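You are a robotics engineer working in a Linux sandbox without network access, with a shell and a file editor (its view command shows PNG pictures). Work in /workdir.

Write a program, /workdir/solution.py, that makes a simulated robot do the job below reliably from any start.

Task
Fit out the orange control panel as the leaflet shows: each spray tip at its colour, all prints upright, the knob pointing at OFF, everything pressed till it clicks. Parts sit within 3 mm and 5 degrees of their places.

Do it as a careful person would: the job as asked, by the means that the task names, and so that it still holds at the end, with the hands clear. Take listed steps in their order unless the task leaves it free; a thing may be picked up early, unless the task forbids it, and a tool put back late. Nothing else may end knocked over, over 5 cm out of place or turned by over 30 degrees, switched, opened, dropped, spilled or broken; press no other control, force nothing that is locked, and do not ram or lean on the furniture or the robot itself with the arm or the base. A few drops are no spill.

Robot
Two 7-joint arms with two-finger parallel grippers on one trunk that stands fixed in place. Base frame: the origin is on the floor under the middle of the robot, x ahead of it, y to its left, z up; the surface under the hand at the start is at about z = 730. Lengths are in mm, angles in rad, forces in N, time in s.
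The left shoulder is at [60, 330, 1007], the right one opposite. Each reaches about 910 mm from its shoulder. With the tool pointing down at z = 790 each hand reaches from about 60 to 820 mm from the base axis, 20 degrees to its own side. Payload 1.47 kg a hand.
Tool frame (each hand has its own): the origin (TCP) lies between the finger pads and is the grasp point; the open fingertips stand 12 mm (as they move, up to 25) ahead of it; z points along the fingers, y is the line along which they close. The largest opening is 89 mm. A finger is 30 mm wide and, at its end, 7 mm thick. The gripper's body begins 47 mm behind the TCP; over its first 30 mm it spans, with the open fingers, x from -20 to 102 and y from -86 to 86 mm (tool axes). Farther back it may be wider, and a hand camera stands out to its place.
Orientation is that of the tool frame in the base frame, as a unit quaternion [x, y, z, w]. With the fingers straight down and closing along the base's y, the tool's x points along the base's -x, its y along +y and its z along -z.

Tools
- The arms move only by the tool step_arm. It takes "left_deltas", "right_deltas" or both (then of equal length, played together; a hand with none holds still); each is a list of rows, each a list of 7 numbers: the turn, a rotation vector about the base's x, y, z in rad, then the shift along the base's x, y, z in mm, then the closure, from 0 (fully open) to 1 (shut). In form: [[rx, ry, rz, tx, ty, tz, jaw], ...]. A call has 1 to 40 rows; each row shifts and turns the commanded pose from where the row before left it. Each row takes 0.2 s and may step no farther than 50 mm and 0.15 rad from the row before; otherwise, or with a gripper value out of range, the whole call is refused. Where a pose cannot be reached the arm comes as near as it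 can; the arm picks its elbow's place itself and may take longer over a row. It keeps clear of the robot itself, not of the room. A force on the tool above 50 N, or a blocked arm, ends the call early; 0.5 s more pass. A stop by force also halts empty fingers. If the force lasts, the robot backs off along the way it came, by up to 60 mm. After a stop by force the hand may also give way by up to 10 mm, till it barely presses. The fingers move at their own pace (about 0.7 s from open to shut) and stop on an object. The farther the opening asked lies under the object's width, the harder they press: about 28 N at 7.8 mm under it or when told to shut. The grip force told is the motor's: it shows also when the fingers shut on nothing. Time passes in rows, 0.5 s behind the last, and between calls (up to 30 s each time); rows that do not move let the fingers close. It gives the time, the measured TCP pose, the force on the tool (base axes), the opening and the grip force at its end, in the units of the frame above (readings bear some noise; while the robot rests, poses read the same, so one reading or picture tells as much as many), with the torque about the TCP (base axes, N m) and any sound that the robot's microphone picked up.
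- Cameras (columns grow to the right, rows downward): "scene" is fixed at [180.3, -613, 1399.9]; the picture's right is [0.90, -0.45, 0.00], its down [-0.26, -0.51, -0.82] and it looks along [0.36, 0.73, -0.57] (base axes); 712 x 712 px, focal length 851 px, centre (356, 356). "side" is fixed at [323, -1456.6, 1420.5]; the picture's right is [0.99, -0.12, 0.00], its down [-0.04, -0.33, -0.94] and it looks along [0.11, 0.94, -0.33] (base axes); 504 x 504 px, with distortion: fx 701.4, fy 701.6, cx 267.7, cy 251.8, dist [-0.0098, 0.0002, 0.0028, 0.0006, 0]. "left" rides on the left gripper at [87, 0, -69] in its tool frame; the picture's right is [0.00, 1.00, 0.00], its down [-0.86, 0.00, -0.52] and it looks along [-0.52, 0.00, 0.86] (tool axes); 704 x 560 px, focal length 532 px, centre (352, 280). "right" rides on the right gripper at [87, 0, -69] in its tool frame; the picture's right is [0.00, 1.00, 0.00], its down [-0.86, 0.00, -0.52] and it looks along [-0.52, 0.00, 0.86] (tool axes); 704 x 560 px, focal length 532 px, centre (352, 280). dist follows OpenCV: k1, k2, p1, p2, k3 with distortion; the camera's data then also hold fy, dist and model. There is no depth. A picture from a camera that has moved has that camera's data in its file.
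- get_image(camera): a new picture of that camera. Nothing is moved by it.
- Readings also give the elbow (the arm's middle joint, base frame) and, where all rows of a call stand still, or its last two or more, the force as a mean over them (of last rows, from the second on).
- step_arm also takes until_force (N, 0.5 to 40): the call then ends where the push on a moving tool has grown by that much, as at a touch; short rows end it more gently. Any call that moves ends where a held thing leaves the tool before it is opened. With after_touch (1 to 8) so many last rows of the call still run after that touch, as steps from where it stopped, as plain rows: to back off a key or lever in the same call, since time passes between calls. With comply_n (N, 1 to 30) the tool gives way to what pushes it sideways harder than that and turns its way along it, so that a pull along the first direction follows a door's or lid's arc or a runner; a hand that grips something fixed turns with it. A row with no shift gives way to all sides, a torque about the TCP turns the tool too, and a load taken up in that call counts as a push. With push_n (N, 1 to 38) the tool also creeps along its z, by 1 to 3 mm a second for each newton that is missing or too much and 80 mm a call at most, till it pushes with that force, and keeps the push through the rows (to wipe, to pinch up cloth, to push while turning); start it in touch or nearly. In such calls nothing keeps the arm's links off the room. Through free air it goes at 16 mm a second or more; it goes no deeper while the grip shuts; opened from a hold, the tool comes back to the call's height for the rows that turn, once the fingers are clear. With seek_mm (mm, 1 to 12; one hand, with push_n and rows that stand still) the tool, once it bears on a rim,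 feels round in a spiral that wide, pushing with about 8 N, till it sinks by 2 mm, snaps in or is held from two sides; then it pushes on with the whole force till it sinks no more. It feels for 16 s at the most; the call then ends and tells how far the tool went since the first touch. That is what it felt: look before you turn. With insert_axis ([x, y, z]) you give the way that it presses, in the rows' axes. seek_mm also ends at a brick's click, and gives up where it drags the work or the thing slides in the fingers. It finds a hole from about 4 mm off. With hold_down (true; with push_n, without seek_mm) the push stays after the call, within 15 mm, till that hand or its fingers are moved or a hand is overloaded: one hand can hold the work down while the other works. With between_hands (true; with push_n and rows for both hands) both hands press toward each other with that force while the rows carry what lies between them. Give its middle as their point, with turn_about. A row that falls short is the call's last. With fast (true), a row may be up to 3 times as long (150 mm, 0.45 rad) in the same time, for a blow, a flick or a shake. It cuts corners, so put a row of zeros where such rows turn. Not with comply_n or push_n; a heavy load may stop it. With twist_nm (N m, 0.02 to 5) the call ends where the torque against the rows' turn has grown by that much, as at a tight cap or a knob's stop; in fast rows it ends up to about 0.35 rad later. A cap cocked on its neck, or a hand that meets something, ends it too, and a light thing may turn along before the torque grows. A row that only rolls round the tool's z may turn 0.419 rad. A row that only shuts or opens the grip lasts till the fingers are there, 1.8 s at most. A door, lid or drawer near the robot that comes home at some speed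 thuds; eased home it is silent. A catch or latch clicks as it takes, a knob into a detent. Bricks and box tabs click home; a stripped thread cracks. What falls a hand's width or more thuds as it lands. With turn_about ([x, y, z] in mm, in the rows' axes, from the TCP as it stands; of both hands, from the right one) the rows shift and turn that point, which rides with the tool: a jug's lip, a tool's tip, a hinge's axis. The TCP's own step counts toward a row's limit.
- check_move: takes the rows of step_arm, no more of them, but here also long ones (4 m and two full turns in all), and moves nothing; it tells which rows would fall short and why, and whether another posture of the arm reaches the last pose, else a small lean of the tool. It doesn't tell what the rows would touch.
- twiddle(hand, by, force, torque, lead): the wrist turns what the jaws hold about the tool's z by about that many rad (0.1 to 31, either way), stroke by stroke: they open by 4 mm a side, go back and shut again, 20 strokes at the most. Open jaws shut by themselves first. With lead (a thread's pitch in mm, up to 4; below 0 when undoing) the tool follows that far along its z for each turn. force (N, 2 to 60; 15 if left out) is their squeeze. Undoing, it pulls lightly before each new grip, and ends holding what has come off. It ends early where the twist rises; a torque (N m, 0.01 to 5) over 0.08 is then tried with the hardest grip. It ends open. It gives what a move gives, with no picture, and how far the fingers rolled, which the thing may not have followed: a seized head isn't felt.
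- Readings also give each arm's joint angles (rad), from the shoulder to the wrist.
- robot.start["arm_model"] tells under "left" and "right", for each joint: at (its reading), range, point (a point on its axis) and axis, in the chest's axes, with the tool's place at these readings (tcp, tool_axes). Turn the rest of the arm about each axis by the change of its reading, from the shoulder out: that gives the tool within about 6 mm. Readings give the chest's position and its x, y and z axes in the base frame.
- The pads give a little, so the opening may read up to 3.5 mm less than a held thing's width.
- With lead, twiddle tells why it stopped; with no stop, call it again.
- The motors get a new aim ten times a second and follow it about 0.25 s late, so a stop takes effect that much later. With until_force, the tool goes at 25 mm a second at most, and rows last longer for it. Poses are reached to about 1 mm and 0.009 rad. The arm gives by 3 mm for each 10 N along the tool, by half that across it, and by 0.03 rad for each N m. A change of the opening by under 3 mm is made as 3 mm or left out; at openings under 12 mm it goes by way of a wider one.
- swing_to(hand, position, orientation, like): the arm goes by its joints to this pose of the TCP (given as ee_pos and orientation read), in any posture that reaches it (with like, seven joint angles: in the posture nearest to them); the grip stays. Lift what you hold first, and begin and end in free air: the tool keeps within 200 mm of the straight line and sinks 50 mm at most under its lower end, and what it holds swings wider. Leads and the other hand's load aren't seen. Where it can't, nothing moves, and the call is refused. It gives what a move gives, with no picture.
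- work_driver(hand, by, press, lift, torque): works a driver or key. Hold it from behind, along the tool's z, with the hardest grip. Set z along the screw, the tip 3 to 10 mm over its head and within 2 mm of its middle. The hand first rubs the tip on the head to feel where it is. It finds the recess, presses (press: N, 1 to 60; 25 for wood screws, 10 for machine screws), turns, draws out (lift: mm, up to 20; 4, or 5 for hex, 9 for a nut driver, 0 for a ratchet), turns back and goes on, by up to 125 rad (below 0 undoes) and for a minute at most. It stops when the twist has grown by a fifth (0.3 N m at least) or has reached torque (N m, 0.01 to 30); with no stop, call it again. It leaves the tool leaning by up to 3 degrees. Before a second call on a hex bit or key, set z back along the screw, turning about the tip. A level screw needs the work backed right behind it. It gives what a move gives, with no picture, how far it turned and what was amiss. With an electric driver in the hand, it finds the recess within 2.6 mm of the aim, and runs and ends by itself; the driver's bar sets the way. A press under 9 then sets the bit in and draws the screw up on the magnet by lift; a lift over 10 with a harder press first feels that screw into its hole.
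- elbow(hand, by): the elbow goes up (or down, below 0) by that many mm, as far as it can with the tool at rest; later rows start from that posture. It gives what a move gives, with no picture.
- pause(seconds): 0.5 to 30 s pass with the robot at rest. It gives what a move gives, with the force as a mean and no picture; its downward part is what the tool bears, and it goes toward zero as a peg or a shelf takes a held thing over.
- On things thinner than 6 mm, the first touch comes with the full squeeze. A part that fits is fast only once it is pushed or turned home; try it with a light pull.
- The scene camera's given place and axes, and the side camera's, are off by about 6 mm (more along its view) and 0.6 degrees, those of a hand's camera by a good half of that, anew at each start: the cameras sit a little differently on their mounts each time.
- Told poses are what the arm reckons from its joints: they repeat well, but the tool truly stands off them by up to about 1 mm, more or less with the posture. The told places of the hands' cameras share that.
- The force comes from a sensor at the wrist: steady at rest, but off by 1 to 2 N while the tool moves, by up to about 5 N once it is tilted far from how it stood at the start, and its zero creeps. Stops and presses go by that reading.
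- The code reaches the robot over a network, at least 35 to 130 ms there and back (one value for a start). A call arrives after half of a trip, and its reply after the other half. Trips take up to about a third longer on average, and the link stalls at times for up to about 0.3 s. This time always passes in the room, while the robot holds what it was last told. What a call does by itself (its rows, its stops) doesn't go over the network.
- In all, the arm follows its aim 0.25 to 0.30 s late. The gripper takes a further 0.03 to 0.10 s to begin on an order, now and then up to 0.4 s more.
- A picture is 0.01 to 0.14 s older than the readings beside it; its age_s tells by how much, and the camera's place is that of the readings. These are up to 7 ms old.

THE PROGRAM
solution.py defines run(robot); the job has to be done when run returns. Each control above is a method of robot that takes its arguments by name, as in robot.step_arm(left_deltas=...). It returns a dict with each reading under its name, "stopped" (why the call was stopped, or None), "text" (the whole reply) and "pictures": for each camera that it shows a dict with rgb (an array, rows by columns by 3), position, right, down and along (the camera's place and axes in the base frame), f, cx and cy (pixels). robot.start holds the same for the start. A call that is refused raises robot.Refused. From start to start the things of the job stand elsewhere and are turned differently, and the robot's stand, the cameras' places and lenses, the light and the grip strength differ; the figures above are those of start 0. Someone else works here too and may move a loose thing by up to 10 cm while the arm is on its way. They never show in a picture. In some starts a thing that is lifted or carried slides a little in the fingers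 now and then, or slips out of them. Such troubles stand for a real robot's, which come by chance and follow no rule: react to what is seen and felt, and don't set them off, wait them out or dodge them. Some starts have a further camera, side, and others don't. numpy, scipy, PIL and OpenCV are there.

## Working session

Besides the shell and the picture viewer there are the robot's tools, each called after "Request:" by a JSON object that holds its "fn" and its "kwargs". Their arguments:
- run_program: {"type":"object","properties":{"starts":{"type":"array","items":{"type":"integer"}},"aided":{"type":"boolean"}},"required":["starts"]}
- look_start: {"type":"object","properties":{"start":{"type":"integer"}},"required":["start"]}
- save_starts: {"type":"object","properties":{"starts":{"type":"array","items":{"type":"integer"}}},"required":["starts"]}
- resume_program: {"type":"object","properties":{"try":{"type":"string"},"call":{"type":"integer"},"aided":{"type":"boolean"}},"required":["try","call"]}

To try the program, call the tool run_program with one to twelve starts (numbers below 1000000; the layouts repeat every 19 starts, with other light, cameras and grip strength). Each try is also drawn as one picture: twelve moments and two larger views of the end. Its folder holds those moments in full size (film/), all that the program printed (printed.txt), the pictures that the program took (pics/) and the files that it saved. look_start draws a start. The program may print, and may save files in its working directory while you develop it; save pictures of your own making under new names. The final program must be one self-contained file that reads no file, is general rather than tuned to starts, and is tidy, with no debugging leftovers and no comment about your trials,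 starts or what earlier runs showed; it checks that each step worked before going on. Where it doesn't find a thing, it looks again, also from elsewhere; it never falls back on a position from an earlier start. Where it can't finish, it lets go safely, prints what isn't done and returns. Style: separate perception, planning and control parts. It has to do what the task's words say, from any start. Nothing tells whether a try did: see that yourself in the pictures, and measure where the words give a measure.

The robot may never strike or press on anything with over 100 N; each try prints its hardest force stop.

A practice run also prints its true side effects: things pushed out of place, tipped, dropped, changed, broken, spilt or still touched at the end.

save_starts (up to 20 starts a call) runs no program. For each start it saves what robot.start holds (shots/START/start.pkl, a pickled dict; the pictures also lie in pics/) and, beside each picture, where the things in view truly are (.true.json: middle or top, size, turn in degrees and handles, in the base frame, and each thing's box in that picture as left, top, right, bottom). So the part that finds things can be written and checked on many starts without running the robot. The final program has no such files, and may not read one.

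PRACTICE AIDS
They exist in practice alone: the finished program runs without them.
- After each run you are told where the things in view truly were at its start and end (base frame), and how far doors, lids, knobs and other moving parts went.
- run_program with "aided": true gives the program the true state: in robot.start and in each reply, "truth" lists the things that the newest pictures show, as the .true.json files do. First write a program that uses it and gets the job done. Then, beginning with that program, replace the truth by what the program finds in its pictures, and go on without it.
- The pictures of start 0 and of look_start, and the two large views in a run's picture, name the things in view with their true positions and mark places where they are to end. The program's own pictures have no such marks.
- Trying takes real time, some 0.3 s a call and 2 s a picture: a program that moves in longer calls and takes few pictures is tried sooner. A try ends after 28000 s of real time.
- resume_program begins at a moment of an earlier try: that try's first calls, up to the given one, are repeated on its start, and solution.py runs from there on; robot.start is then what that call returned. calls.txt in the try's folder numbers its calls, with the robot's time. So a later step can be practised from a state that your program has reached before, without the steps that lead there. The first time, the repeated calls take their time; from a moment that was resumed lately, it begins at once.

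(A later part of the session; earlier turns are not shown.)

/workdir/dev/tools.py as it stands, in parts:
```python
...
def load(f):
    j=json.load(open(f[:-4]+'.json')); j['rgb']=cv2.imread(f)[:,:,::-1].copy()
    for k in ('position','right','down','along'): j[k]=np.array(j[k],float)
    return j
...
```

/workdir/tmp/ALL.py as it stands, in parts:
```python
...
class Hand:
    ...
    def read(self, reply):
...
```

```bash
cd /workdir && cat > /tmp/seq.py <<'E'
import glob, json, os, sys, numpy as np
run,lo,hi=sys.argv[1],int(sys.argv[2]),int(sys.argv[3])
calls=[l.split() for l in open(f'runs/{run}/calls.txt')]
pics=sorted((int(os.path.basename(f).split('_')[0]),f) for f in glob.glob(f'runs/{run}/pics/*.json') if not os.path.basename(f).startswith('000'))
k=0; out=[]; t0=0; seq=''
for c in calls:
    n,t,name=int(c[0]),float(c[1]),c[3]
    if name=='get_image':
        no,f=pics[k]; k+=1; j=json.load(open(f))
        if lo<n<hi: print(n,t,os.path.basename(f)[:-5],np.round(j['position']).astype(int),np.round(j['along'],2),'|',seq)
        seq=''
    else: seq+=('S' if name=='swing_to' else '')+'%.1f '%(t-t0)
    t0=t
E
python3 /tmp/seq.py 045_start130 0 145; cat src/70_scout.py; cat build.sh; cat dev/notes.py; grep -n "_resume" -A14 dev/base.py dev/tools.py | head -60
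```

```text
8 20.5 011_left [ 371  230 1082] [-0. -0. -1.] | S5.3 3.1 1.5 S3.1 1.1 S5.3 1.0 
11 23.4 014_left [ 551  230 1081] [ 0.  0. -1.] | S1.8 1.0 
14 26.1 018_left [ 648  127 1054] [ 0.24  0.3  -0.92] | S1.5 1.0 
17 28.9 021_left [ 695  273 1055] [ 0.1   0.37 -0.92] | S1.6 1.1 
20 36.0 025_left [ 552  400 1082] [-0.  0. -1.] | S5.9 1.0 
23 39.0 028_left [ 371  400 1082] [-0.   -0.01 -1.  ] | S1.8 1.1 
28 44.7 034_right [ 346 -233 1072] [ 0.07  0.19 -0.98] | S1.5 1.0 S2.0 1.1 
31 47.9 038_right [ 550 -169 1079] [-0. -0. -1.] | S2.1 1.0 
34 50.8 041_right [ 638 -264 1052] [ 0.27  0.28 -0.92] | S1.4 1.3 
37 58.5 045_right [ 552   31 1028] [ 0.52 -0.   -0.85] | S6.6 1.0 
40 61.0 048_right [ 482   30 1072] [ 0.2   0.   -0.98] | S1.3 1.0 
43 63.9 052_right [ 370   30 1079] [ 0.  0. -1.] | S1.7 1.0 
48 82.4 059_left [ 547  110 1025] [ 0.43 -0.   -0.9 ] | S10.4 1.0 S5.9 1.0 
51 85.8 062_left [ 672   11 1036] [-0.    0.34 -0.94] | S2.2 1.1 
54 91.2 066_left [ 672  272 1003] [ 0.   -0.56 -0.83] | S4.3 1.0 
57 95.5 070_left [779  45 992] [-0.41  0.25 -0.88] | S3.1 1.0 
62 107.1 077_right [ 504  107 1003] [ 0.56  0.   -0.83] | S4.1 1.0 S5.4 1.0 
65 114.7 081_right [599 -54 993] [ 0.23  0.56 -0.79] | S6.4 1.0 
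70 152.0 087_left [574 140 942] [-0.5  -0.13 -0.86] | 31.4 S2.5 S2.2 1.1 
73 157.0 091_left [576 140 872] [-0.5  -0.13 -0.86] | 3.8 1.0 
78 166.0 097_left [ 376   69 1002] [ 0.4   0.17 -0.9 ] | 2.1 1.5 S4.2 1.1 
81 169.2 100_left [ 492   19 1014] [ 0.    0.34 -0.94] | S2.0 1.0 
84 174.6 104_left [492 282 981] [-0.   -0.56 -0.83] | S4.2 1.1 
88 182.4 108_left [ 372  230 1082] [-0.  0. -1.] | 1.1 S5.6 1.0 
91 185.5 112_left [ 551  230 1082] [-0.  0. -1.] | S1.9 1.1 
94 188.3 115_left [ 649  126 1055] [ 0.24  0.3  -0.92] | S1.6 1.1 
97 191.1 118_left [ 649  297 1055] [ 0.24  0.3  -0.92] | S1.6 1.1 
100 198.6 122_left [ 551  400 1082] [-0.  0. -1.] | S6.4 1.0 
103 201.5 125_left [ 371  399 1082] [-0.  0. -1.] | S1.8 1.0 
108 207.2 130_right [ 345 -233 1072] [ 0.07  0.19 -0.98] | S1.5 1.0 S2.0 1.1 
111 210.4 134_right [ 549 -169 1079] [-0. -0. -1.] | S2.1 1.0 
114 212.9 137_right [ 638 -265 1052] [ 0.27  0.28 -0.92] | S1.3 1.1 
117 220.7 141_right [ 552   30 1029] [ 0.52  0.   -0.85] | S6.6 1.0 
120 223.2 144_right [ 482   30 1072] [ 0.2   0.   -0.98] | S1.4 1.0 
123 226.2 147_right [ 370   31 1079] [ 0. -0. -1.] | S1.8 1.0 
128 242.8 153_left [ 542  109 1026] [ 0.44 -0.   -0.9 ] | S8.6 1.0 S5.9 1.0 
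131 246.3 156_left [ 669    9 1038] [-0.    0.34 -0.94] | S2.3 1.0 
134 251.7 160_left [ 668  272 1005] [ 0.   -0.56 -0.83] | S4.3 1.0 
137 256.0 163_left [775  45 994] [-0.41  0.24 -0.88] | S3.1 1.0 
140 259.4 166_left [773 251 956] [-0.4  -0.55 -0.73] | S2.2 1.1 
144 290.7 171_left [ 362  136 1001] [ 0.4   0.17 -0.9 ] | 25.4 S4.7 1.1 
class Scout:
    """Takes the hand cameras round the bench and keeps what is known of it up to date."""

    YAWS = {"right": (0, 0.4, 0.8, 1.2), "left": (0, 0.9, -0.9, 1.3, -1.3)}
    FIRST_SWEEP = (370, 550, 730), {"right": (-170, 30), "left": (230, 400)}
    OTHER_SWEEP = (300, 460, 640, 800), {"right": (-310, -90), "left": (120, 310, 470)}
    SIDES = ((0, 0.45, 290), (1.57, 0.35, 290), (-1.57, 0.6, 290), (2.6, 0.5, 260), (-2.6, 0.75, 260))

    def __init__(self, hands, bench):
        self.hands, self.bench = hands, bench

    def view_of(self, hand, target, distance, slants, yaws):
        """A picture of the target from the first of the given directions that the hand can take, or None."""
        poses = viewing_poses(target, distance, slants, yaws)
        postures, found = hand.planner.postures(poses)
        outline = spread(poses, hand.planner.HAND)
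        found &= (self.bench.room.distance(outline).min(1) > 25) & (outline[..., 2].min(1) > TABLE_Z + 100)
        for k in np.flatnonzero(found):
            if hand.way_to(postures[k]):
                with suppress(NoWay):
                    hand.swing(poses[k], postures[k])
                    return hand.look()
        return None

    def views_round(self, hand, target, sides=SIDES):
        """Pictures of the target from several sides, each given as (yaw, slant, distance)."""
        hand.take_over()
        hand.set_opening(FULL_OPENING)
        views = [self.view_of(hand, target, distance, slant + 0.15 * np.arange(4), yaw + np.array([0, 0.4, -0.4]))
                 for yaw, slant, distance in sides]
        return list(filter(None, views))

    def sweep(self, xs, rows):
        """Pictures of the whole bench from above."""
        views = []
        for name, hand in sorted(self.hands.items(), key=lambda entry: (entry[1].is_parked, entry[0] == "left")):
            hand.take_over()
            hand.set_opening(FULL_OPENING)
            targets = [(x, y, TABLE_Z + 10) for k, y in enumerate(rows[name]) for x in xs[::(-1) ** k]]
            own = [self.view_of(hand, target, 340, (0, 0.2, 0.4, 0.55, 0.7), self.YAWS[name]) for target in targets]
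            own = list(filter(None, own))
            if own and not hand.camera.tint.any():
                learn_tint(hand.camera, own)
            views += own
        if not views:
            raise Setback("no hand can get a view of the bench")
        return views

    def place_panel(self, views):
        pose, score = find_slab(PANEL, views)
        note('slab', score, pose[:3, 3], np.degrees(heading(pose)))
        if score < 0.3:
            raise Setback("the panel wasn't found")
        self.bench.panel = pose

    def place_rack(self, views):
        pose, score = find_slab(RACK, views)
        note('rack', score, pose[:3, 3], np.degrees(heading(pose)))
        self.bench.rack = pose if score > 0.25 else self.bench.rack

    def panel_fits(self, views):
        """The views that show the panel well, each as (view, fit)."""
        shape, freedom = Assembly(self.bench.fitted_panel()), (5, 5, 5, 0.01, 0.01, 0.02)
        guesses = [self.bench.panel @ shift(z=height) for height in (-6, 0, 6)]
        fits = [fit_edges(shape, best_fit(PANEL, guesses, [view], 14, freedom)[0], [view], freedom, (7, 5, 3, 2, 1.5))
                for view in views]
        note('fits', [(round(fit.support, 2), fit.count) for fit in fits])
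        sightings = [(view, fit) for view, fit in zip(views, fits) if fit.support > 0.5 and fit.count > 300]
        if len(sightings) < 2:
            raise Setback("the panel isn't where it was")
        return sightings

    def calibrate(self, hand):
        """Learn where the hand's camera truly sits, by viewing the panel from several sides. Returns the views."""
        views = self.views_round(hand, self.bench.panel[:3, 3])
        for _ in range(2):
            hand.camera.mount, self.bench.panel = calibrate_mount(self.panel_fits(views), self.bench.panel)
        return views

    def survey(self):
        """The first look at everything."""
        bench = self.bench
        views = self.sweep(*self.FIRST_SWEEP)
        bench.room.edge_x = find_table_edge(views) or bench.room.edge_x
        bench.room.wall_y = find_wall(views) or np.inf
        bench.room.leaflets = find_leaflets(views) or bench.room.leaflets
        self.place_panel(views)
        close = [view for name in ("left", "right") for view in self.calibrate(self.hands[name])]
        self.place_rack(views)
        bench.steps = leaflet_steps(read_labels(bench.panel, close))
        views, bench.loose = views + close, []
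        bench.adopt([seen for kind in KINDS for seen in find_laid_out(bench, kind, views)], SURE)
        self.take_stock(views)
        bench.first_clutter = bench.clutter

    def look_again(self, hand):
        """Look at the place under the hand, where something went wrong, and then at everything."""
        spot = np.r_[hand.pose[:2, 3], TABLE_Z + 10]
        views = self.views_round(hand, spot, self.SIDES[:3]) + self.sweep(*self.FIRST_SWEEP)
        self.place_panel(views)
        self.place_rack(views)
        views += self.views_round(self.hands["left"], self.bench.panel[:3, 3])
        self.bench.loose = [part for part in self.bench.loose if is_borne_out(part, views)]
        self.take_stock(views)

    def inspect(self, lead, earlier):
        """Look at a lead from several sides: the sighting, or None. In a tight place the earlier views fill in."""
        views = []
        for hand in sorted(self.hands.values(), key=lambda hand: np.linalg.norm(lead.middle - hand.kin.shoulder)):
            if len(views) < 3:
                views += self.views_round(hand, lead.middle)
        if len(views) == 1:
            views += earlier
        floor = self.bench.floor_under(lead.middle)
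        seen = sight_all_round(lead, floor, self.bench.without_known(views, floor))
        note('inspect', lead.kind.name, lead.score, lead.middle, len(views), *([seen.score, seen.middle, 'up%.0f'%np.degrees(np.arccos(seen.pose[2,2].clip(-1,1)))] if seen else []))
        return seen and replace(seen, is_inspected=True)

    def search(self, kind, views, least):
        """Inspect the best leads on a missing kind, until one is surely it; else take the best that is good enough."""
        bench, leads, sightings = self.bench, find_leads(self.bench, kind, views), []
        while leads and len(sightings) < 3 and kind in bench.missing():
            lead = max(leads, key=bench.promise)
            if bench.merit(lead) < 0.1:
                break
            sightings += filter(None, [self.inspect(lead, views)])
            bench.adopt(sightings, SURE)
            bench.false_leads += [lead] * (kind in bench.missing())
            leads = [other for other in leads if not other.overlaps(lead)]
        bench.adopt(sightings, least)

    def find_missing(self, views, least):
        if kinds := self.bench.missing():
            for kind in kinds:
                self.search(kind, views, least)
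            self.bench.map_clutter(views)

    def take_stock(self, views):
        """Map the clutter and find the missing parts, if need be from elsewhere too."""
        self.bench.map_clutter(views)
        self.find_missing(views, 0.33)
        if self.bench.missing():
            views = views + self.sweep(*self.OTHER_SWEEP)
            self.bench.map_clutter(views)
            self.find_missing(views, 0.22)
        note('stock', [(p.kind.name, round(p.score, 2), p.middle.round().tolist()) for p in self.bench.loose], [k.name for k in self.bench.missing()])
cd /workdir; cat src/*.py dev/notes.py "$@" > solution.py; python3 -m py_compile solution.py

import pickle as _pk
def _fmt(x):
    if isinstance(x,np.ndarray):
        if x.shape==(6,): return '[%.1f %.1f %.1f|%.1f %.1f %.1f]'%(*x[:3],*np.degrees(x[3:]))
        return '['+' '.join('%.1f'%v for v in x.ravel())+']'
    if isinstance(x,(float,np.floating)): return '%.2f'%x
    return str(x).replace('np.float64','')
_calls=[0]; _out=open('notes.txt','w')
def note(*a): _out.write('%d '%_calls[0]+' '.join(map(_fmt,a))+'\n'); _out.flush()
def pitch_of(g):
    if g.is_rough: return 'E%d_%d'%(round(np.degrees(np.arccos(abs(g.pose[2,1]).clip(0,1)))),g.width)
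    return int(round(np.degrees(np.arctan2(g.pose[2,0],-g.pose[2,2]))))
class _Counting:
    def __init__(s,r): s._r=r
    def __getattr__(s,n):
        f=getattr(s._r,n)
        if n in('start','Refused'): return f
        def g(**k):
            _calls[0]+=1; r=f(**k)
            if r.get('heard'): note('HEARD',r['heard'])
            if r.get('stopped') and 'as was asked' not in r['stopped']: note('STOPPED',r['stopped'][:200])
            return r
        return g
_run=run
def run(robot):
    import traceback
    try: _run(_Counting(robot))
    except Exception: note(traceback.format_exc()[-900:]); print('CRASH')

import os as _os
_KN={k.name:k for k in KINDS}
def _save(job):
    b=job.bench
    if not hasattr(b.clutter,'_f'):
        b.clutter._f=_os.path.abspath('clutter%d.npz'%_calls[0]); np.savez_compressed(b.clutter._f,h=b.clutter.gaps)
    _pk.dump(dict(clutter=_os.path.basename(b.clutter._f),first=_os.path.basename(getattr(b.first_clutter,'_f','')),wall=b.room.wall_y,edge=b.room.edge_x,leaf=b.room.leaflets,panel=b.panel,rack=b.rack,loose=[(p.kind.name,p.pose,p.score) for p in b.loose],
      seats=[(s.kind.name,s.filled,s.home) for s in b.seats],cams={n:(h.camera.mount,h.camera.tint,h.closure) for n,h in job.hands.items()}),open('state%d.pkl'%_calls[0],'wb'))
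_nm=Job.next_move
def _next(self,*a): _save(self); return _nm(self,*a)
Job.next_move=_next
def _resume(d,c,state=None,patch=None):
    work=Job.work
    def do(job):
        S=_pk.load(open(f'/workdir/runs/{d}/state{state or c}.pkl','rb')); b=job.bench; _calls[0]=c
        b.room.wall_y,b.room.leaflets,b.panel,b.rack=S['wall'],S['leaf'],S['panel'],S['rack']
        b.room.edge_x=S.get('edge',245); b.loose=[Sighting(_KN[n],p,s) for n,p,s in S['loose']]
        b.steps=leaflet_steps([n.split()[0] for n,_,_ in S['seats'][-5:]])
        for s,(n,f,h) in zip(b.seats,S['seats']): s.filled,s.home=f,h
        for n,h in job.hands.items(): h.camera.mount,h.camera.tint,h.closure=S['cams'][n]
        def cl(f):
            x=Clutter.__new__(Clutter); g=np.load(f'/workdir/runs/{d}/{f}'); x.gaps=g['h'] if 'h' in g else np.uint8(np.where(g['g']==255,255,g['g']*.75+.5)); x.gaps=np.pad(x.gaps,((0,0),(len(MAP_X)-x.gaps.shape[1],0),(0,0)),constant_values=255); return x
        b.clutter=cl(S.get('clutter','clutter.npz')); b.first_clutter=cl(S.get('first') or S.get('clutter','clutter.npz'))
        if patch: patch(job)
        work(job)
    Job.work=do
_look=Hand.look
def _look2(self):
    v=_look(self); open('views.pkl','ab').write(_pk.dumps((_calls[0],self.name,v.tool,v.opening,self.camera.mount.copy(),self.camera.tint.copy(),self.load and (self.load.kind.name,self.load.pose,self.load.up)))); return v
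Hand.look=_look2
```

```bash
cd /workdir && cat > solution.py <<'E'
def run(robot):
    print(robot.start["text"][:2500])
    print(robot.start.get("stopped"))
    robot.get_image(camera="scene")
    try:
        robot.get_image(camera="side")
    except robot.Refused:
        pass
    robot.get_image(camera="left")
E
head -8 runs/045_start130/calls.txt
```

```text
1 5.3 s swing_to
2 8.4 s step_arm
3 9.9 s elbow
4 13.0 s swing_to
5 14.1 s step_arm
6 19.4 s swing_to
7 20.4 s step_arm
8 20.5 s get_image
```

Request:
{"fn": "resume_program", "kwargs": {"try": "045_start130", "call": 4}}

```text
start 130: the program ran to its end; ended at 13 s after 3 calls; force stops 0; side effects: none; picture: runs/046_start130/film.png
truly, at the start (base frame, mm): control panel middle [668.0, 108.0, 753.0], turned -82.0 degrees; grommet middle [522.0, 391.0, 737.0], turned 63.0 degrees; red spray tip middle [629.0, -85.0, 750.0], turned -90.0 degrees; grommet middle [490.0, 118.0, 737.0], turned -122.0 degrees; yellow spray tip middle [497.0, -85.0, 750.0], turned -90.0 degrees; grommet middle [654.0, 355.0, 737.0], turned -127.0 degrees; green spray tip middle [673.0, -85.0, 750.0], turned -90.0 degrees; grommet middle [539.0, 311.0, 737.0], turned 142.0 degrees; white spray tip middle [541.0, -85.0, 750.0], turned -90.0 degrees; grommet middle [717.0, 304.0, 737.0], turned 144.0 degrees; black spray tip middle [585.0, -85.0, 750.0], turned -90.0 degrees; pressure gauge middle [410.0, 125.0, 743.0], turned 51.0 degrees; hour meter middle [715.0, -142.0, 742.0], turned 123.0 degrees; blue indicator middle [595.0, 343.0, 741.0], turned 50.0 degrees; rocker unit middle [344.0, 20.0, 744.0], turned -6.0 degrees; soap knob middle [474.0, 332.0, 739.0], turned -137.0 degrees
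truly, at the end (base frame, mm): control panel middle [668.0, 108.0, 753.0], turned -82.0 degrees; grommet middle [522.0, 391.0, 737.0], turned 63.0 degrees; red spray tip middle [629.0, -85.0, 750.0], turned -90.0 degrees; grommet middle [490.0, 118.0, 737.0], turned -122.0 degrees; yellow spray tip middle [497.0, -85.0, 750.0], turned -90.0 degrees; grommet middle [654.0, 355.0, 737.0], turned -127.0 degrees; green spray tip middle [673.0, -85.0, 750.0], turned -90.0 degrees; grommet middle [539.0, 311.0, 737.0], turned 142.0 degrees; white spray tip middle [541.0, -85.0, 750.0], turned -90.0 degrees; grommet middle [717.0, 304.0, 737.0], turned 144.0 degrees; black spray tip middle [585.0, -85.0, 750.0], turned -90.0 degrees; pressure gauge middle [410.0, 125.0, 743.0], turned 51.0 degrees; hour meter middle [715.0, -142.0, 742.0], turned 123.0 degrees; blue indicator middle [595.0, 343.0, 741.0], turned 50.0 degrees; rocker unit middle [344.0, 20.0, 744.0], turned -6.0 degrees; soap knob middle [474.0, 332.0, 739.0], turned -137.0 degrees
time: 13.0
left_ee_pos: [497.7, 371.6, 1007.3]
left_orientation: [0.601, 0.786, -0.143, 0.027]
left_wrist_force: [0.0, 0.7, -1.2]
left_torque: [-0.15, 0.0, 0.0]
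left_opening: 88.8
left_gripper_force: 0.1
left_joint angles: [0.086, 0.019, -0.304, 1.89, 0.234, 1.424, 1.56]
left_elbow: [117.1, 341.0, 1299.2]
right_ee_pos: [340.3, -399.8, 1050.0]
right_orientation: [-0.605, 0.796, 0.002, -0.001]
right_wrist_force: [0.1, -0.2, -0.1]
right_torque: [0.03, 0.02, 0.0]
right_opening: 88.8
right_gripper_force: 0.2
right_joint angles: [-0.265, -0.653, 0.016, 2.374, 0.01, 1.426, 1.587]
right_elbow: [-71.1, -293.1, 1272.0]
the left forearm leant on something, up to 29 N
chest position: [-0.1, -0.1, 1007.0]
chest axes: [[1.0, 0.0001, 0.0], [-0.0001, 1.0, 0.0001], [0.0, -0.0001, 1.0]]
stops so far: 1
stopped (left hand): the arm was blocked; the commanded pose is now the measured one
stopped (left hand): the arm was blocked; the commanded pose is now the measured one
```

```bash
cd /workdir && ls runs/046_start130/pics runs/046_start130/film; python3 - <<'E'
import glob, cv2, numpy as np
fs=sorted(glob.glob('runs/045_start130/pics/000_s*.png'))+sorted(f for f in glob.glob('runs/046_start130/pics/*.png'))
print(fs)
ims=[cv2.resize(cv2.imread(f),(450,450)) for f in fs]
while len(ims)%3: ims.append(0*ims[0])
cv2.imwrite('tmp/m1.jpg', np.vstack([np.hstack(ims[i:i+3]) for i in range(0,len(ims),3)]))
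E
cat src/45_room.py; grep -h -i "leant\|blocked" runs/*/notes.txt | cut -c1-150 | sort | uniq -c | sort -rn | head -30; grep -l -i "leant\|blocked" runs/*/notes.txt
```

```text
runs/046_start130/film:
00_0s.png
01_0s.png
02_5s.png
03_5s.png
04_5s.png
05_13s.png
06_13s.png
07_13s.png
08_13s.png
09_13s.png
10_13s.png
11_13s.png

runs/046_start130/pics:
007_scene.json
007_scene.png
008_side.json
008_side.png
009_left.json
009_left.png
['runs/045_start130/pics/000_scene.png', 'runs/045_start130/pics/000_side.png', 'runs/046_start130/pics/007_scene.png', 'runs/046_start130/pics/008_side.png', 'runs/046_start130/pics/009_left.png']
@dataclass
class Solid:
    """A box, or a cylinder along z, centred on its pose."""
    pose: np.ndarray
    half: tuple
    is_round: bool = False

    def distance(self, points):
        local = (points - self.pose[:3, 3]) @ self.pose[:3, :3]
        if self.is_round:
            out = np.stack([np.hypot(local[..., 0], local[..., 1]) - self.half[0],
                            np.abs(local[..., 2]) - self.half[2]], -1)
        else:
            out = np.abs(local) - self.half
        return np.linalg.norm(np.maximum(out, 0), axis=-1) + np.minimum(out.max(-1), 0)


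@dataclass
class Room:
    """The table's front edge, the wall at the left and the leaflets at the back: taken to be close until seen."""
    edge_x: float = 245.0
    wall_y: float = 490.0
    leaflets: list = field(default_factory=lambda: [shift(710, y, TABLE_Z) for y in (-400, 0, 400)])

    def distance(self, points):
        nearest = self.wall_y - points[..., 1]
        for leaflet in self.leaflets:
            x, y, z = np.moveaxis(carry(inverse(leaflet), points), -1, 0)
            ahead = z * np.sin(LEAFLET_LEAN) - x * np.cos(LEAFLET_LEAN)
            beside, above = np.abs(y) - LEAFLET_WIDTH / 2 - 5, z - LEAFLET_HEIGHT
            nearest = np.minimum(nearest, np.maximum.reduce([ahead, beside, above]))
        return nearest


def spread(poses, points):
    """The points of a frame at each of several poses."""
    return np.einsum("nij,pj->npi", poses[:, :3, :3], points) + poses[:, None, :3, 3]


def clearance(points, solids, within):
    """For each row of points, the least distance to any of the solids, up to `within`."""
    least = np.full(points.shape[:2], float(within))
    low = points[..., 2] < TABLE_Z + Clutter.TALLEST + within
    if low.any():
        points = points[low]
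        centre = points.mean(0)
        extent = np.linalg.norm(points - centre, axis=1).max() + within
        for solid in solids:
            if solid.distance(centre[None])[0] < extent:
                least[low] = np.minimum(least[low], solid.distance(points))
    return least.min(1)


class ArmPlanner:
    """Postures and joint-space routes of one arm that keep off the room and the other arm."""

    ARM_MARGIN = 12.0
    FARTHEST_BACK = -0.95
    WANTED_GAPS = (6, 25, 115, 20, 30)
    HAND = np.vstack(gripper_points(FULL_OPENING))[::5]

    def __init__(self, kinematics, room):
        self.kin = kinematics
        self.room = room
        side = np.sign(kinematics.shoulder[1])
        self.rest_pose = shift(340, 300 if side > 0 else -400, 1050) @ turn(z=-1.3 * side) @ TOOL_DOWN
        self.rest_posture = self.kin.solve(self.rest_pose[None], self.kin.seeds(self.rest_pose[None], 0.0))[0][0]
        self.parked_arm = None

    def arm_room(self, q):
        centres, radii = self.kin.balls(q)
        return (np.minimum(self.room.distance(centres), centres[..., 2] - TABLE_Z - 45) - radii).min(1)

    def shoulder_room(self, poses):
        """How far the hand keeps off the upright axes of both shoulders."""
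        x, y, _ = np.moveaxis(spread(poses, self.HAND[::3]), -1, 0)
        return np.hypot(x - self.kin.shoulder[0], np.abs(y) - abs(self.kin.shoulder[1])).min(1)

    def strain(self, q):
        """A cost for postures that are swivelled, stretched or close to the room."""
        return 0.15 * np.abs(q[:, 2]) + 0.3 * (1.0 - q[:, 3]).clip(0) + 0.3 * (1 - self.arm_room(q) / 50).clip(0)

    def postures(self, poses, leads=()):
        """The best posture for each pose, and whether it holds also at the pose's leads (shifted poses)."""
        poses = np.asarray(poses, float).reshape(-1, 4, 4)
        best, found = np.zeros((len(poses), 7)), np.zeros(len(poses), bool)
        knuckle = poses[:, :3, 3] - 247 * poses[:, :3, 2]
        open_ = (np.linalg.norm(knuckle - self.kin.shoulder, axis=1) < 715) & (self.shoulder_room(poses) > 130)
        for swivel in self.kin.SWIVELS:
            rows = np.flatnonzero(open_ & ~found)
            if not len(rows):
                break
            q, good = self.kin.solve(poses[rows], self.kin.seeds(poses[rows], swivel))
            good &= (self.arm_room(q) > self.ARM_MARGIN) & (q[:, 1] > self.FARTHEST_BACK)
            if self.parked_arm and good.any():
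                good[good] = (self.gaps(q[good], self.parked_arm)[:, 3:] > self.WANTED_GAPS[3:]).all(1)
            for lead in leads:
                if good.any():
                    there, fine = self.kin.solve(lead[rows[good]], q[good], rounds=10)
                    smooth = np.abs(there - q[good]).max(1) < 0.9
                    good[good] = fine & smooth & (self.arm_room(there) > self.ARM_MARGIN)
            best[rows[good]], found[rows[good]] = q[good], True
        return best, found

    def gaps(self, q, other):
        """For rows of joint angles: how far arm and hand keep off the room, the table and the other arm."""
        hand = spread(self.kin.forward(q)[0], self.HAND)
        centres, radii = self.kin.balls(q)
        apart = np.linalg.norm(centres[:, :, None] - other[0], axis=-1) - radii[:, None] - other[1]
        hand_apart = np.linalg.norm(hand[:, :, None] - other[0], axis=-1) - other[1]
        return np.stack([self.arm_room(q), self.room.distance(hand).min(1), hand[..., 2].min(1) - TABLE_Z,
                         apart.min((1, 2)), hand_apart.min((1, 2))], 1)

    def straightened(self, start, end, legs):
        """Postures from start to end whose tool keeps near the straight line, or None."""
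        guesses = np.linspace(start, end, legs + 1)
        poses = self.kin.forward(guesses)[0]
        for pose, share in zip(poses[1:-1], np.arange(1, legs) / legs):
            wanted = poses[0] * (1 - share) + poses[-1] * share
            pose[:3, :3] = swing_onto(pose[:3, 2], wanted[:3, 2]) @ pose[:3, :3]
            pose[:3, 3] = wanted[:3, 3]
        q, good = self.kin.solve(poses[1:-1], guesses[1:-1], keep_swivel=False)
        return [*q, end] if good.all() else None

    def route(self, start, end, other):
        """Postures to swing through from start to end, or None. `other` is the other arm as (centres, radii)."""
        wanted = np.minimum(self.WANTED_GAPS, self.gaps(np.array([start, end]), other).min(0) - 4)

        def free(a, b):
            return (self.gaps(np.linspace(a, b, 25), other) >= wanted).all()

        if free(start, end):
            return [end]
        for legs in (2, 4):
            stops = self.straightened(start, end, legs)
            if stops and all(free(a, b) for a, b in zip([start] + stops, stops)):
                return stops
        ends = self.kin.forward(np.array([start, end]))[0][:, :3, 3]
        spots = [(min(p[0], 520), np.clip(p[1], -400, self.room.wall_y - 220), 1000) for p in (ends.mean(0), *ends)]
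        q, found = self.postures([moved(turn(z=yaw) @ TOOL_DOWN, spot) for spot in spots + [self.rest_pose[:3, 3]]
                                  for yaw in np.arange(-3, 3.1, 0.75)])
        q = sorted(q[found], key=lambda via: np.abs(via - start).max() + np.abs(via - end).max())
        firsts, lasts = [via for via in q if free(start, via)], [via for via in q if free(via, end)]
        for first, last in sorted(itertools.product(firsts, lasts), key=lambda pair: np.abs(pair[0] - pair[1]).max()):
            if first is last:
                return [first, end]
            if free(first, last):
                return [first, last, end]
        return None

    def outline(self, q):
        """The whole arm as (centres, radii), for the other arm to avoid."""
        centres, radii = self.kin.balls(q[None])
        hand = carry(self.kin.pose_at(q), [(20, 0, -100), (0, 0, -20)])
        return np.vstack([centres[0], hand]), np.r_[radii, 100, 70]


def viewing_poses(target, distance, slants, yaws):
    """Tool poses whose camera looks at the target, slanted from the vertical by each of the slants."""
    camera_ahead = CAMERA_MOUNT @ shift(z=distance)
    lean = np.arctan2(-CAMERA_MOUNT[0, 2], CAMERA_MOUNT[2, 2])
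    poses = []
    for slant, yaw in itertools.product(slants, yaws):
        tool = turn(z=yaw) @ turn(y=lean - slant) @ TOOL_DOWN
        poses.append(moved(tool, np.asarray(target, float) - (tool @ camera_ahead)[:3, 3]))
    return np.array(poses)


      2 1041 STOPPED stopped in row 3 (left hand): the arm was blocked (hand on something outside); the commanded pose is now the measured one
      1 891 STOPPED stopped in row 3 (left hand): the arm was blocked (hand on something outside); the commanded pose is now the measured one
      1 349 STOPPED stopped in row 3 (left hand): the arm was blocked (hand on something outside); the commanded pose is now the measured one
      1 1279 STOPPED stopped in row 3 (right hand): the arm was blocked (hand on something outside); the commanded pose is now the measured one
      1 1060 STOPPED stopped in row 3 (right hand): the arm was blocked (hand on something outside); the commanded pose is now the measured one
runs/027_start5/notes.txt
runs/030_start53/notes.txt
runs/032_start56/notes.txt
runs/032_start62/notes.txt
runs/034_start62/notes.txt
```

View /workdir/tmp/m1.jpg

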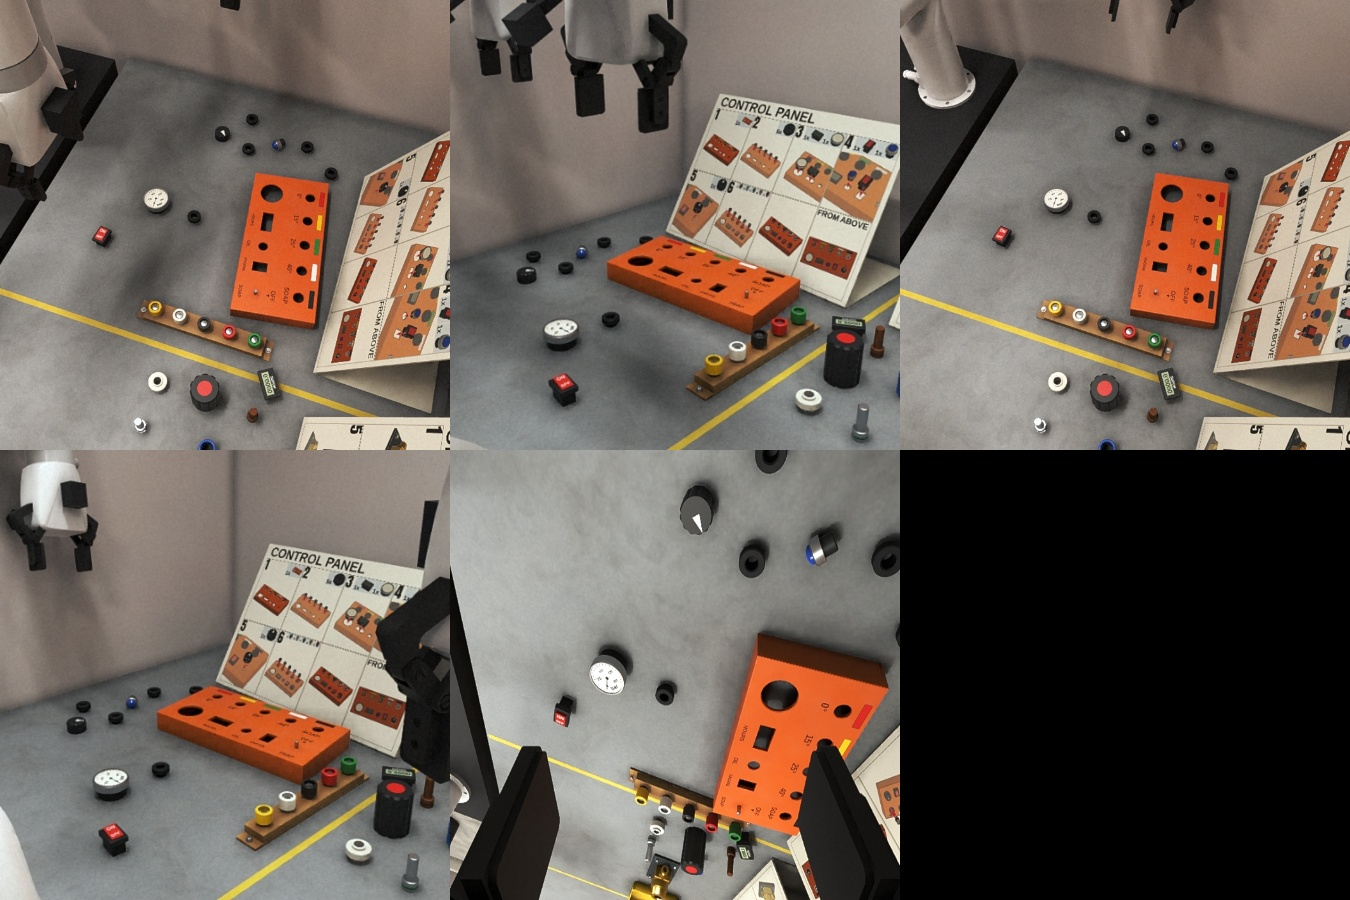

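```bash
cd /workdir && cat src/40_kinematics.py; python3 - <<'E'
exec(open('dev/lib.py').read())
for s in range(19):
    st=pickle.load(open(f'shots/{s}/start.pkl','rb'))
    P,R,wall,leaf,S=pickle.load(open(f'tmp/scene{s}.pkl','rb'))
    print(s,np.array(st['left_joint angles']),np.array(st['left_ee_pos']),np.array(st['left_elbow']),round(wall) if np.isfinite(wall) else wall, np.array(st['right_joint angles']))
E
```

```text
# =============================================================================
# Planning
# =============================================================================


def box_points(xs, ys, zs, spacing):
    """Points on the surface of a box."""
    axes = [np.linspace(a, b, max(2, int(np.ceil(abs(b - a) / spacing)) + 1)) for a, b in (xs, ys, zs)]
    grid = np.stack(np.meshgrid(*axes, indexing="ij"), -1)
    skin = np.ones(grid.shape[:3], bool)
    skin[1:-1, 1:-1, 1:-1] = False
    return grid[skin]


@cache
def gripper_points(opening):
    """Outline of a hand in its tool frame: (points on the fingers, points on the rest)."""
    half, tip = opening / 2, fingertip_reach(opening)
    finger = np.vstack([box_points((-15, 15), (half, half + 7), (tip - 36, tip), 5),
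                        box_points((-10, 10), (half + 13, half + 13.5), (tip - 36, tip - 13), 6)])
    linkage = np.vstack([box_points((-15, 15), (half, half + 20), (tip - 48, tip - 35), 11),
                         box_points((-10, 10), (half + 20, half + 32), (tip - 62, tip - 48), 12),
                         box_points((-10, 10), (half + 32, half + 44), (tip - 85, tip - 62), 12)])
    mirror = np.array([1, -1, 1])
    rest = np.vstack([linkage, linkage * mirror,
                      box_points((-28, 28), (-54, 54), (-95, -45), 18),
                      box_points((-38, 38), (-54, 54), (-180, -95), 28),
                      box_points((-60, -30), (-24, 24), (-118, -76), 15),
                      carry(CAMERA_MOUNT, box_points((-16, 16), (-15, 15), (-29, 1), 15)),
                      np.linspace((38, 0, -125), (80, 0, -95), 4)])
    return np.vstack([finger, finger * mirror]), rest


class Kinematics:
    """One arm's joints, from the model that the robot reports."""

    LIMIT_MARGIN = np.array([0.3, 0.2, 0.3, 0.33, 0.4, 0.2, 0.42])
    SWIVELS = (0.0, 0.35, -0.35, 0.75, -0.75)

    def __init__(self, model, chest):
        self.zero = np.array(model["at"], float)
        self.limits = np.array(model["range"], float)
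        self.points = np.array(model["point"], float) + chest
        self.axes = unit(model["axis"])
        self.skews = np.array([np.cross(np.eye(3), axis) for axis in self.axes])
        self.tool = frame(Rotation.from_matrix(np.array(model["tool_axes"]).T).as_matrix(),
                          np.array(model["tcp"]) + chest)
        self.shoulder = self.points[0]

    def forward(self, q):
        """Tool poses, joint points and joint axes for rows of joint angles."""
        rot = np.tile(np.eye(3), (len(q), 1, 1))
        offset = np.zeros((len(q), 3))
        points, axes = [], []
        for i, skew in enumerate(self.skews):
            points.append(rot @ self.points[i] + offset)
            axes.append(rot @ self.axes[i])
            angle = (q[:, i] - self.zero[i])[:, None, None]
            rot = rot @ (np.eye(3) + np.sin(angle) * skew + (1 - np.cos(angle)) * (skew @ skew))
            offset = points[-1] - rot @ self.points[i]
        poses = np.tile(np.eye(4), (len(q), 1, 1))
        poses[:, :3, :3] = rot @ self.tool[:3, :3]
        poses[:, :3, 3] = rot @ self.tool[:3, 3] + offset
        return poses, np.stack(points, 1), np.stack(axes, 1)

    def pose_at(self, posture):
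        return self.forward(posture[None])[0][0]

    def solve(self, poses, seeds, rounds=16, keep_swivel=True):
        """Joint angles near the seeds, and whether each is usable. The third joint sets the elbow's swivel."""
        q = np.array(seeds, float)
        for _ in range(rounds):
            now, points, axes = self.forward(q)
            spin = Rotation.from_matrix(poses[:, :3, :3] @ now[:, :3, :3].transpose(0, 2, 1)).as_rotvec()
            error = np.hstack([(poses[:, :3, 3] - now[:, :3, 3]) / 300, spin])
            if np.abs(error).max() < 2e-4:
                break
            jac = np.concatenate([np.cross(axes, now[:, None, :3, 3] - points) / 300, axes], 2)
            jac[:, 2] *= not keep_swivel
            step = jac @ np.linalg.solve(jac.transpose(0, 2, 1) @ jac + 4e-4 * np.eye(6), error[..., None])
            step = step[..., 0]
            q += step * np.minimum(1, 0.4 / np.abs(step).max(1, keepdims=True).clip(1e-9))
            q[:, 6] = wrap(q[:, 6])
        slack = np.minimum(q - self.limits[:, 0], self.limits[:, 1] - q)
        stretch = np.linalg.norm(points[:, 4] - self.shoulder, axis=1)
        return q, (np.abs(error).max(1) < 2e-3) & (slack > self.LIMIT_MARGIN).all(1) & (stretch < 638)

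    def seeds(self, poses, swivel):
        """Elbow-up starting guesses."""
        q = np.tile([0, 0.3, swivel, 1.7, 0, 1.0, 0], (len(poses), 1)).astype(float)
        wrist = poses[:, :3, 3] - 247 * poses[:, :3, 2] - self.shoulder
        q[:, 0] = np.arctan2(wrist[:, 1], wrist[:, 0]) * np.sign(self.axes[0, 2]) - swivel
        now, _, axes = self.forward(q)
        spin = Rotation.from_matrix(poses[:, :3, :3] @ now[:, :3, :3].transpose(0, 2, 1)).as_quat()
        q[:, 6] = wrap(2 * np.arctan2(spin[:, 2], spin[:, 3]) * np.sign(axes[:, 6, 2]))
        return q

    def balls(self, q):
        """Spheres that enclose the arm from the elbow to the flange: (centres, radii)."""
        poses, points, axes = self.forward(q)
        elbow, wrist, flange = points[:, 3], points[:, 4], poses[:, :3, 3] - 170 * poses[:, :3, 2]
        knuckle = poses[:, :3, 3] - 247 * poses[:, :3, 2]
        near, far = (2 * elbow + wrist) / 3, (elbow + 2 * wrist) / 3
        centres = [elbow - 30 * axes[:, 3], elbow + 65 * axes[:, 3], near + 25 * axes[:, 3],
                   far + 35 * axes[:, 5], wrist + 60 * axes[:, 5], wrist,
                   (wrist + knuckle) / 2, knuckle, (knuckle + flange) / 2, flange]
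        return np.stack(centres, 1), np.array([80, 75, 90, 85, 62, 62, 60, 55, 52, 48.0])


0 [-1.08 -0.27  0.87  2.15  0.22  1.18  2.83] [479.5 385.9 991.8] [  74.1  270.9 1298.1] 496 [ 0.36  0.08  0.29  1.88 -0.03  1.18 -2.49]
1 [-0.58 -0.5   0.21  2.13  0.1   1.5   2.74] [ 379.7  426.8 1095.2] [ -13.   269.9 1289.2] 546 [ 0.43  0.31  0.31  1.41 -0.09  1.44 -2.4 ]
2 [-0.76 -0.58  0.65  2.26  0.35  1.36  2.88] [ 410.1  305.4 1030.1] [  -8.   221.  1274.8] 496 [ 0.76 -0.23 -0.09  1.92 -0.02  1.46 -2.46]
3 [-1.01 -0.57  0.89  2.24  0.45  1.31  2.81] [ 438.8  303.8 1005.3] [  25.9  197.9 1271.1] 496 [ 0.76 -0.23 -0.09  1.95 -0.02  1.43 -2.46]
4 [-1.1  -0.44  0.8   2.04  0.32  1.43  2.74] [ 454.4  373.8 1064.7] [  53.1  231.8 1288. ] 546 [ 0.63 -0.17  0.06  1.89  0.01  1.43 -2.45]
5 [ 0.7  -0.21 -0.47  2.18 -0.11  1.15 -2.87] [470.2 253.6 988.3] [  63.  359. 1303.] 496 [ 0.64 -0.11 -0.14  2.1  -0.02  1.15 -2.63]
6 [ 0.25 -0.5  -0.02  2.25 -0.01  1.38 -2.91] [ 385.4  257.1 1055.4] [ -30.9  354.  1289.1] 496 [ 0.43  0.08  0.23  1.7  -0.02  1.37 -2.48]
7 [-1.16 -0.36  0.68  2.12  0.23  1.31  2.57] [ 432.7  473.2 1032.8] [  65.   258.  1295.9] 594 [ 0.63 -0.14  0.08  1.96  0.01  1.33 -2.43]
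8 [-0.99 -0.59  0.82  2.22  0.43  1.37  2.79] [ 429.1  316.6 1023.8] [  20.1  197.8 1270.8] 544 [ 0.09  0.2   0.52  1.67 -0.1   1.3  -2.51]
9 [-0.21 -0.03  0.04  1.83  0.    1.35  2.97] [ 523.1  408.  1053.6] [ 101.9  337.2 1301.9] 496 [ 0.42  0.09  0.23  1.81 -0.02  1.25 -2.48]
10 [ 0.35 -0.39 -0.15  2.28 -0.06  1.25 -2.9 ] [ 418.3  264.3 1015.5] [   4.1  359.  1298. ] 496 [ 0.67 -0.11  0.07  1.93  0.01  1.32 -2.41]
11 [ 0.15 -0.51  0.04  2.21  0.02  1.44 -2.96] [ 381.1  262.4 1075. ] [ -37.   342.1 1288.3] 496 [ 1.07 -0.38 -0.39  2.07 -0.14  1.43 -2.42]
12 [-1.37 -0.48  0.97  1.99  0.39  1.45  2.63] [ 465.7  394.2 1065.3] [  79.9  214.  1280. ] 546 [ 0.63 -0.16  0.07  1.95  0.01  1.35 -2.44]
13 [-1.17 -0.44  0.83  1.96  0.32  1.49  2.72] [ 456.4  378.5 1087.6] [  58.9  229.  1287. ] 546 [ 0.47 -0.04  0.09  1.89  0.    1.28 -2.58]
14 [ 0.37 -0.32 -0.24  2.19 -0.08  1.27 -2.98] [ 444.7  295.8 1025.5] [  22.9  357.  1301.1] 496 [ 0.75 -0.13 -0.23  1.94 -0.03  1.33 -2.62]
15 [ 1.22  1.15 -2.    1.96  1.01  1.78  2.25] [ 497.5  375.3 1008.8] [ 193.9  103.  1146. ] 496 [ 0.31  0.03  0.18  1.77 -0.01  1.35 -2.65]
16 [ 1.35  1.11 -2.13  1.88  0.93  1.89  2.37] [ 477.6  320.7 1067.7] [ 158.    96.2 1161.9] 496 [ 1.06 -0.38 -0.38  2.06 -0.14  1.44 -2.42]
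17 [-1.51 -0.33  1.1   1.82  0.3   1.48  2.68] [ 490.9  424.5 1088.6] [ 102.1  254.  1291.8] 546 [ 0.62 -0.18  0.07  1.98  0.01  1.33 -2.45]
18 [-0.93 -0.23  0.74  2.12  0.17  1.2   2.88] [ 482.9  379.3 1001.9] [  69.9  285.2 1300.9] 496 [ 0.79 -0.27 -0.13  2.04 -0.03  1.36 -2.47]
```

Request:
{"fn": "resume_program", "kwargs": {"try": "045_start130", "call": 3}}

```text
start 130: the program ran to its end; ended at 10 s after 3 calls; force stops 0; side effects: none; picture: runs/047_start130/film.png
truly, at the start (base frame, mm): control panel middle [668.0, 108.0, 753.0], turned -82.0 degrees; grommet middle [522.0, 391.0, 737.0], turned 63.0 degrees; red spray tip middle [629.0, -85.0, 750.0], turned -90.0 degrees; grommet middle [490.0, 118.0, 737.0], turned -122.0 degrees; yellow spray tip middle [497.0, -85.0, 750.0], turned -90.0 degrees; grommet middle [654.0, 355.0, 737.0], turned -127.0 degrees; green spray tip middle [673.0, -85.0, 750.0], turned -90.0 degrees; grommet middle [539.0, 311.0, 737.0], turned 142.0 degrees; white spray tip middle [541.0, -85.0, 750.0], turned -90.0 degrees; grommet middle [717.0, 304.0, 737.0], turned 144.0 degrees; black spray tip middle [585.0, -85.0, 750.0], turned -90.0 degrees; pressure gauge middle [410.0, 125.0, 743.0], turned 51.0 degrees; hour meter middle [715.0, -142.0, 742.0], turned 123.0 degrees; blue indicator middle [595.0, 343.0, 741.0], turned 50.0 degrees; rocker unit middle [344.0, 20.0, 744.0], turned -6.0 degrees; soap knob middle [474.0, 332.0, 739.0], turned -137.0 degrees
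truly, at the end (base frame, mm): control panel middle [668.0, 108.0, 753.0], turned -82.0 degrees; grommet middle [522.0, 391.0, 737.0], turned 63.0 degrees; red spray tip middle [629.0, -85.0, 750.0], turned -90.0 degrees; grommet middle [490.0, 118.0, 737.0], turned -122.0 degrees; yellow spray tip middle [497.0, -85.0, 750.0], turned -90.0 degrees; grommet middle [654.0, 355.0, 737.0], turned -127.0 degrees; green spray tip middle [673.0, -85.0, 750.0], turned -90.0 degrees; grommet middle [539.0, 311.0, 737.0], turned 142.0 degrees; white spray tip middle [541.0, -85.0, 750.0], turned -90.0 degrees; grommet middle [717.0, 304.0, 737.0], turned 144.0 degrees; black spray tip middle [585.0, -85.0, 750.0], turned -90.0 degrees; pressure gauge middle [410.0, 125.0, 743.0], turned 51.0 degrees; hour meter middle [715.0, -142.0, 742.0], turned 123.0 degrees; blue indicator middle [595.0, 343.0, 741.0], turned 50.0 degrees; rocker unit middle [344.0, 20.0, 744.0], turned -6.0 degrees; soap knob middle [474.0, 332.0, 739.0], turned -137.0 degrees
time: 9.9
left_ee_pos: [492.8, 366.8, 1075.6]
left_orientation: [0.605, 0.796, -0.001, 0.001]
left_wrist_force: [0.4, 0.7, -0.1]
left_torque: [-0.1, 0.06, 0.01]
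left_opening: 88.8
left_gripper_force: 0.1
left_joint angles: [1.972, 0.283, -2.201, 1.888, 0.232, 1.426, 1.559]
left_elbow: [79.0, 266.1, 1296.9]
left hand out of reach, approached as far as the arm can: row 1
right_ee_pos: [340.3, -399.8, 1050.1]
right_orientation: [-0.606, 0.795, 0.002, -0.002]
right_wrist_force: [0.1, 0.2, 0.3]
right_torque: [-0.02, 0.01, 0.0]
right_opening: 88.8
right_gripper_force: 0.0
right_joint angles: [-0.265, -0.653, 0.016, 2.374, 0.01, 1.426, 1.585]
right_elbow: [-71.0, -293.0, 1272.2]
chest position: [-0.1, 0.1, 1007.0]
chest axes: [[1.0, 0.0, 0.0], [0.0, 1.0, -0.0001], [0.0, 0.0001, 1.0]]
None
```

Request:
{"fn": "save_starts", "kwargs": {"starts": [129,130,148,149,167,168,186,187,205,206,224,225]}}

```text
shots/129: start.pkl, pics/000_scene.true.json, pics/000_right.true.json, pics/000_left.true.json, pics/000_side.true.json
shots/130: start.pkl, pics/000_scene.true.json, pics/000_right.true.json, pics/000_left.true.json, pics/000_side.true.json
shots/148: start.pkl, pics/000_scene.true.json, pics/000_right.true.json, pics/000_left.true.json, pics/000_side.true.json
shots/149: start.pkl, pics/000_scene.true.json, pics/000_right.true.json, pics/000_left.true.json, pics/000_side.true.json
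shots/167: start.pkl, pics/000_scene.true.json, pics/000_right.true.json, pics/000_left.true.json, pics/000_side.true.json
shots/168: start.pkl, pics/000_scene.true.json, pics/000_right.true.json, pics/000_left.true.json, pics/000_side.true.json
shots/186: start.pkl, pics/000_scene.true.json, pics/000_right.true.json, pics/000_left.true.json, pics/000_side.true.json
shots/187: start.pkl, pics/000_scene.true.json, pics/000_right.true.json, pics/000_left.true.json, pics/000_side.true.json
shots/205: start.pkl, pics/000_scene.true.json, pics/000_right.true.json, pics/000_left.true.json, pics/000_side.true.json
shots/206: start.pkl, pics/000_scene.true.json, pics/000_right.true.json, pics/000_left.true.json, pics/000_side.true.json
shots/224: start.pkl, pics/000_scene.true.json, pics/000_right.true.json, pics/000_left.true.json, pics/000_side.true.json
shots/225: start.pkl, pics/000_scene.true.json, pics/000_right.true.json, pics/000_left.true.json, pics/000_side.true.json
```

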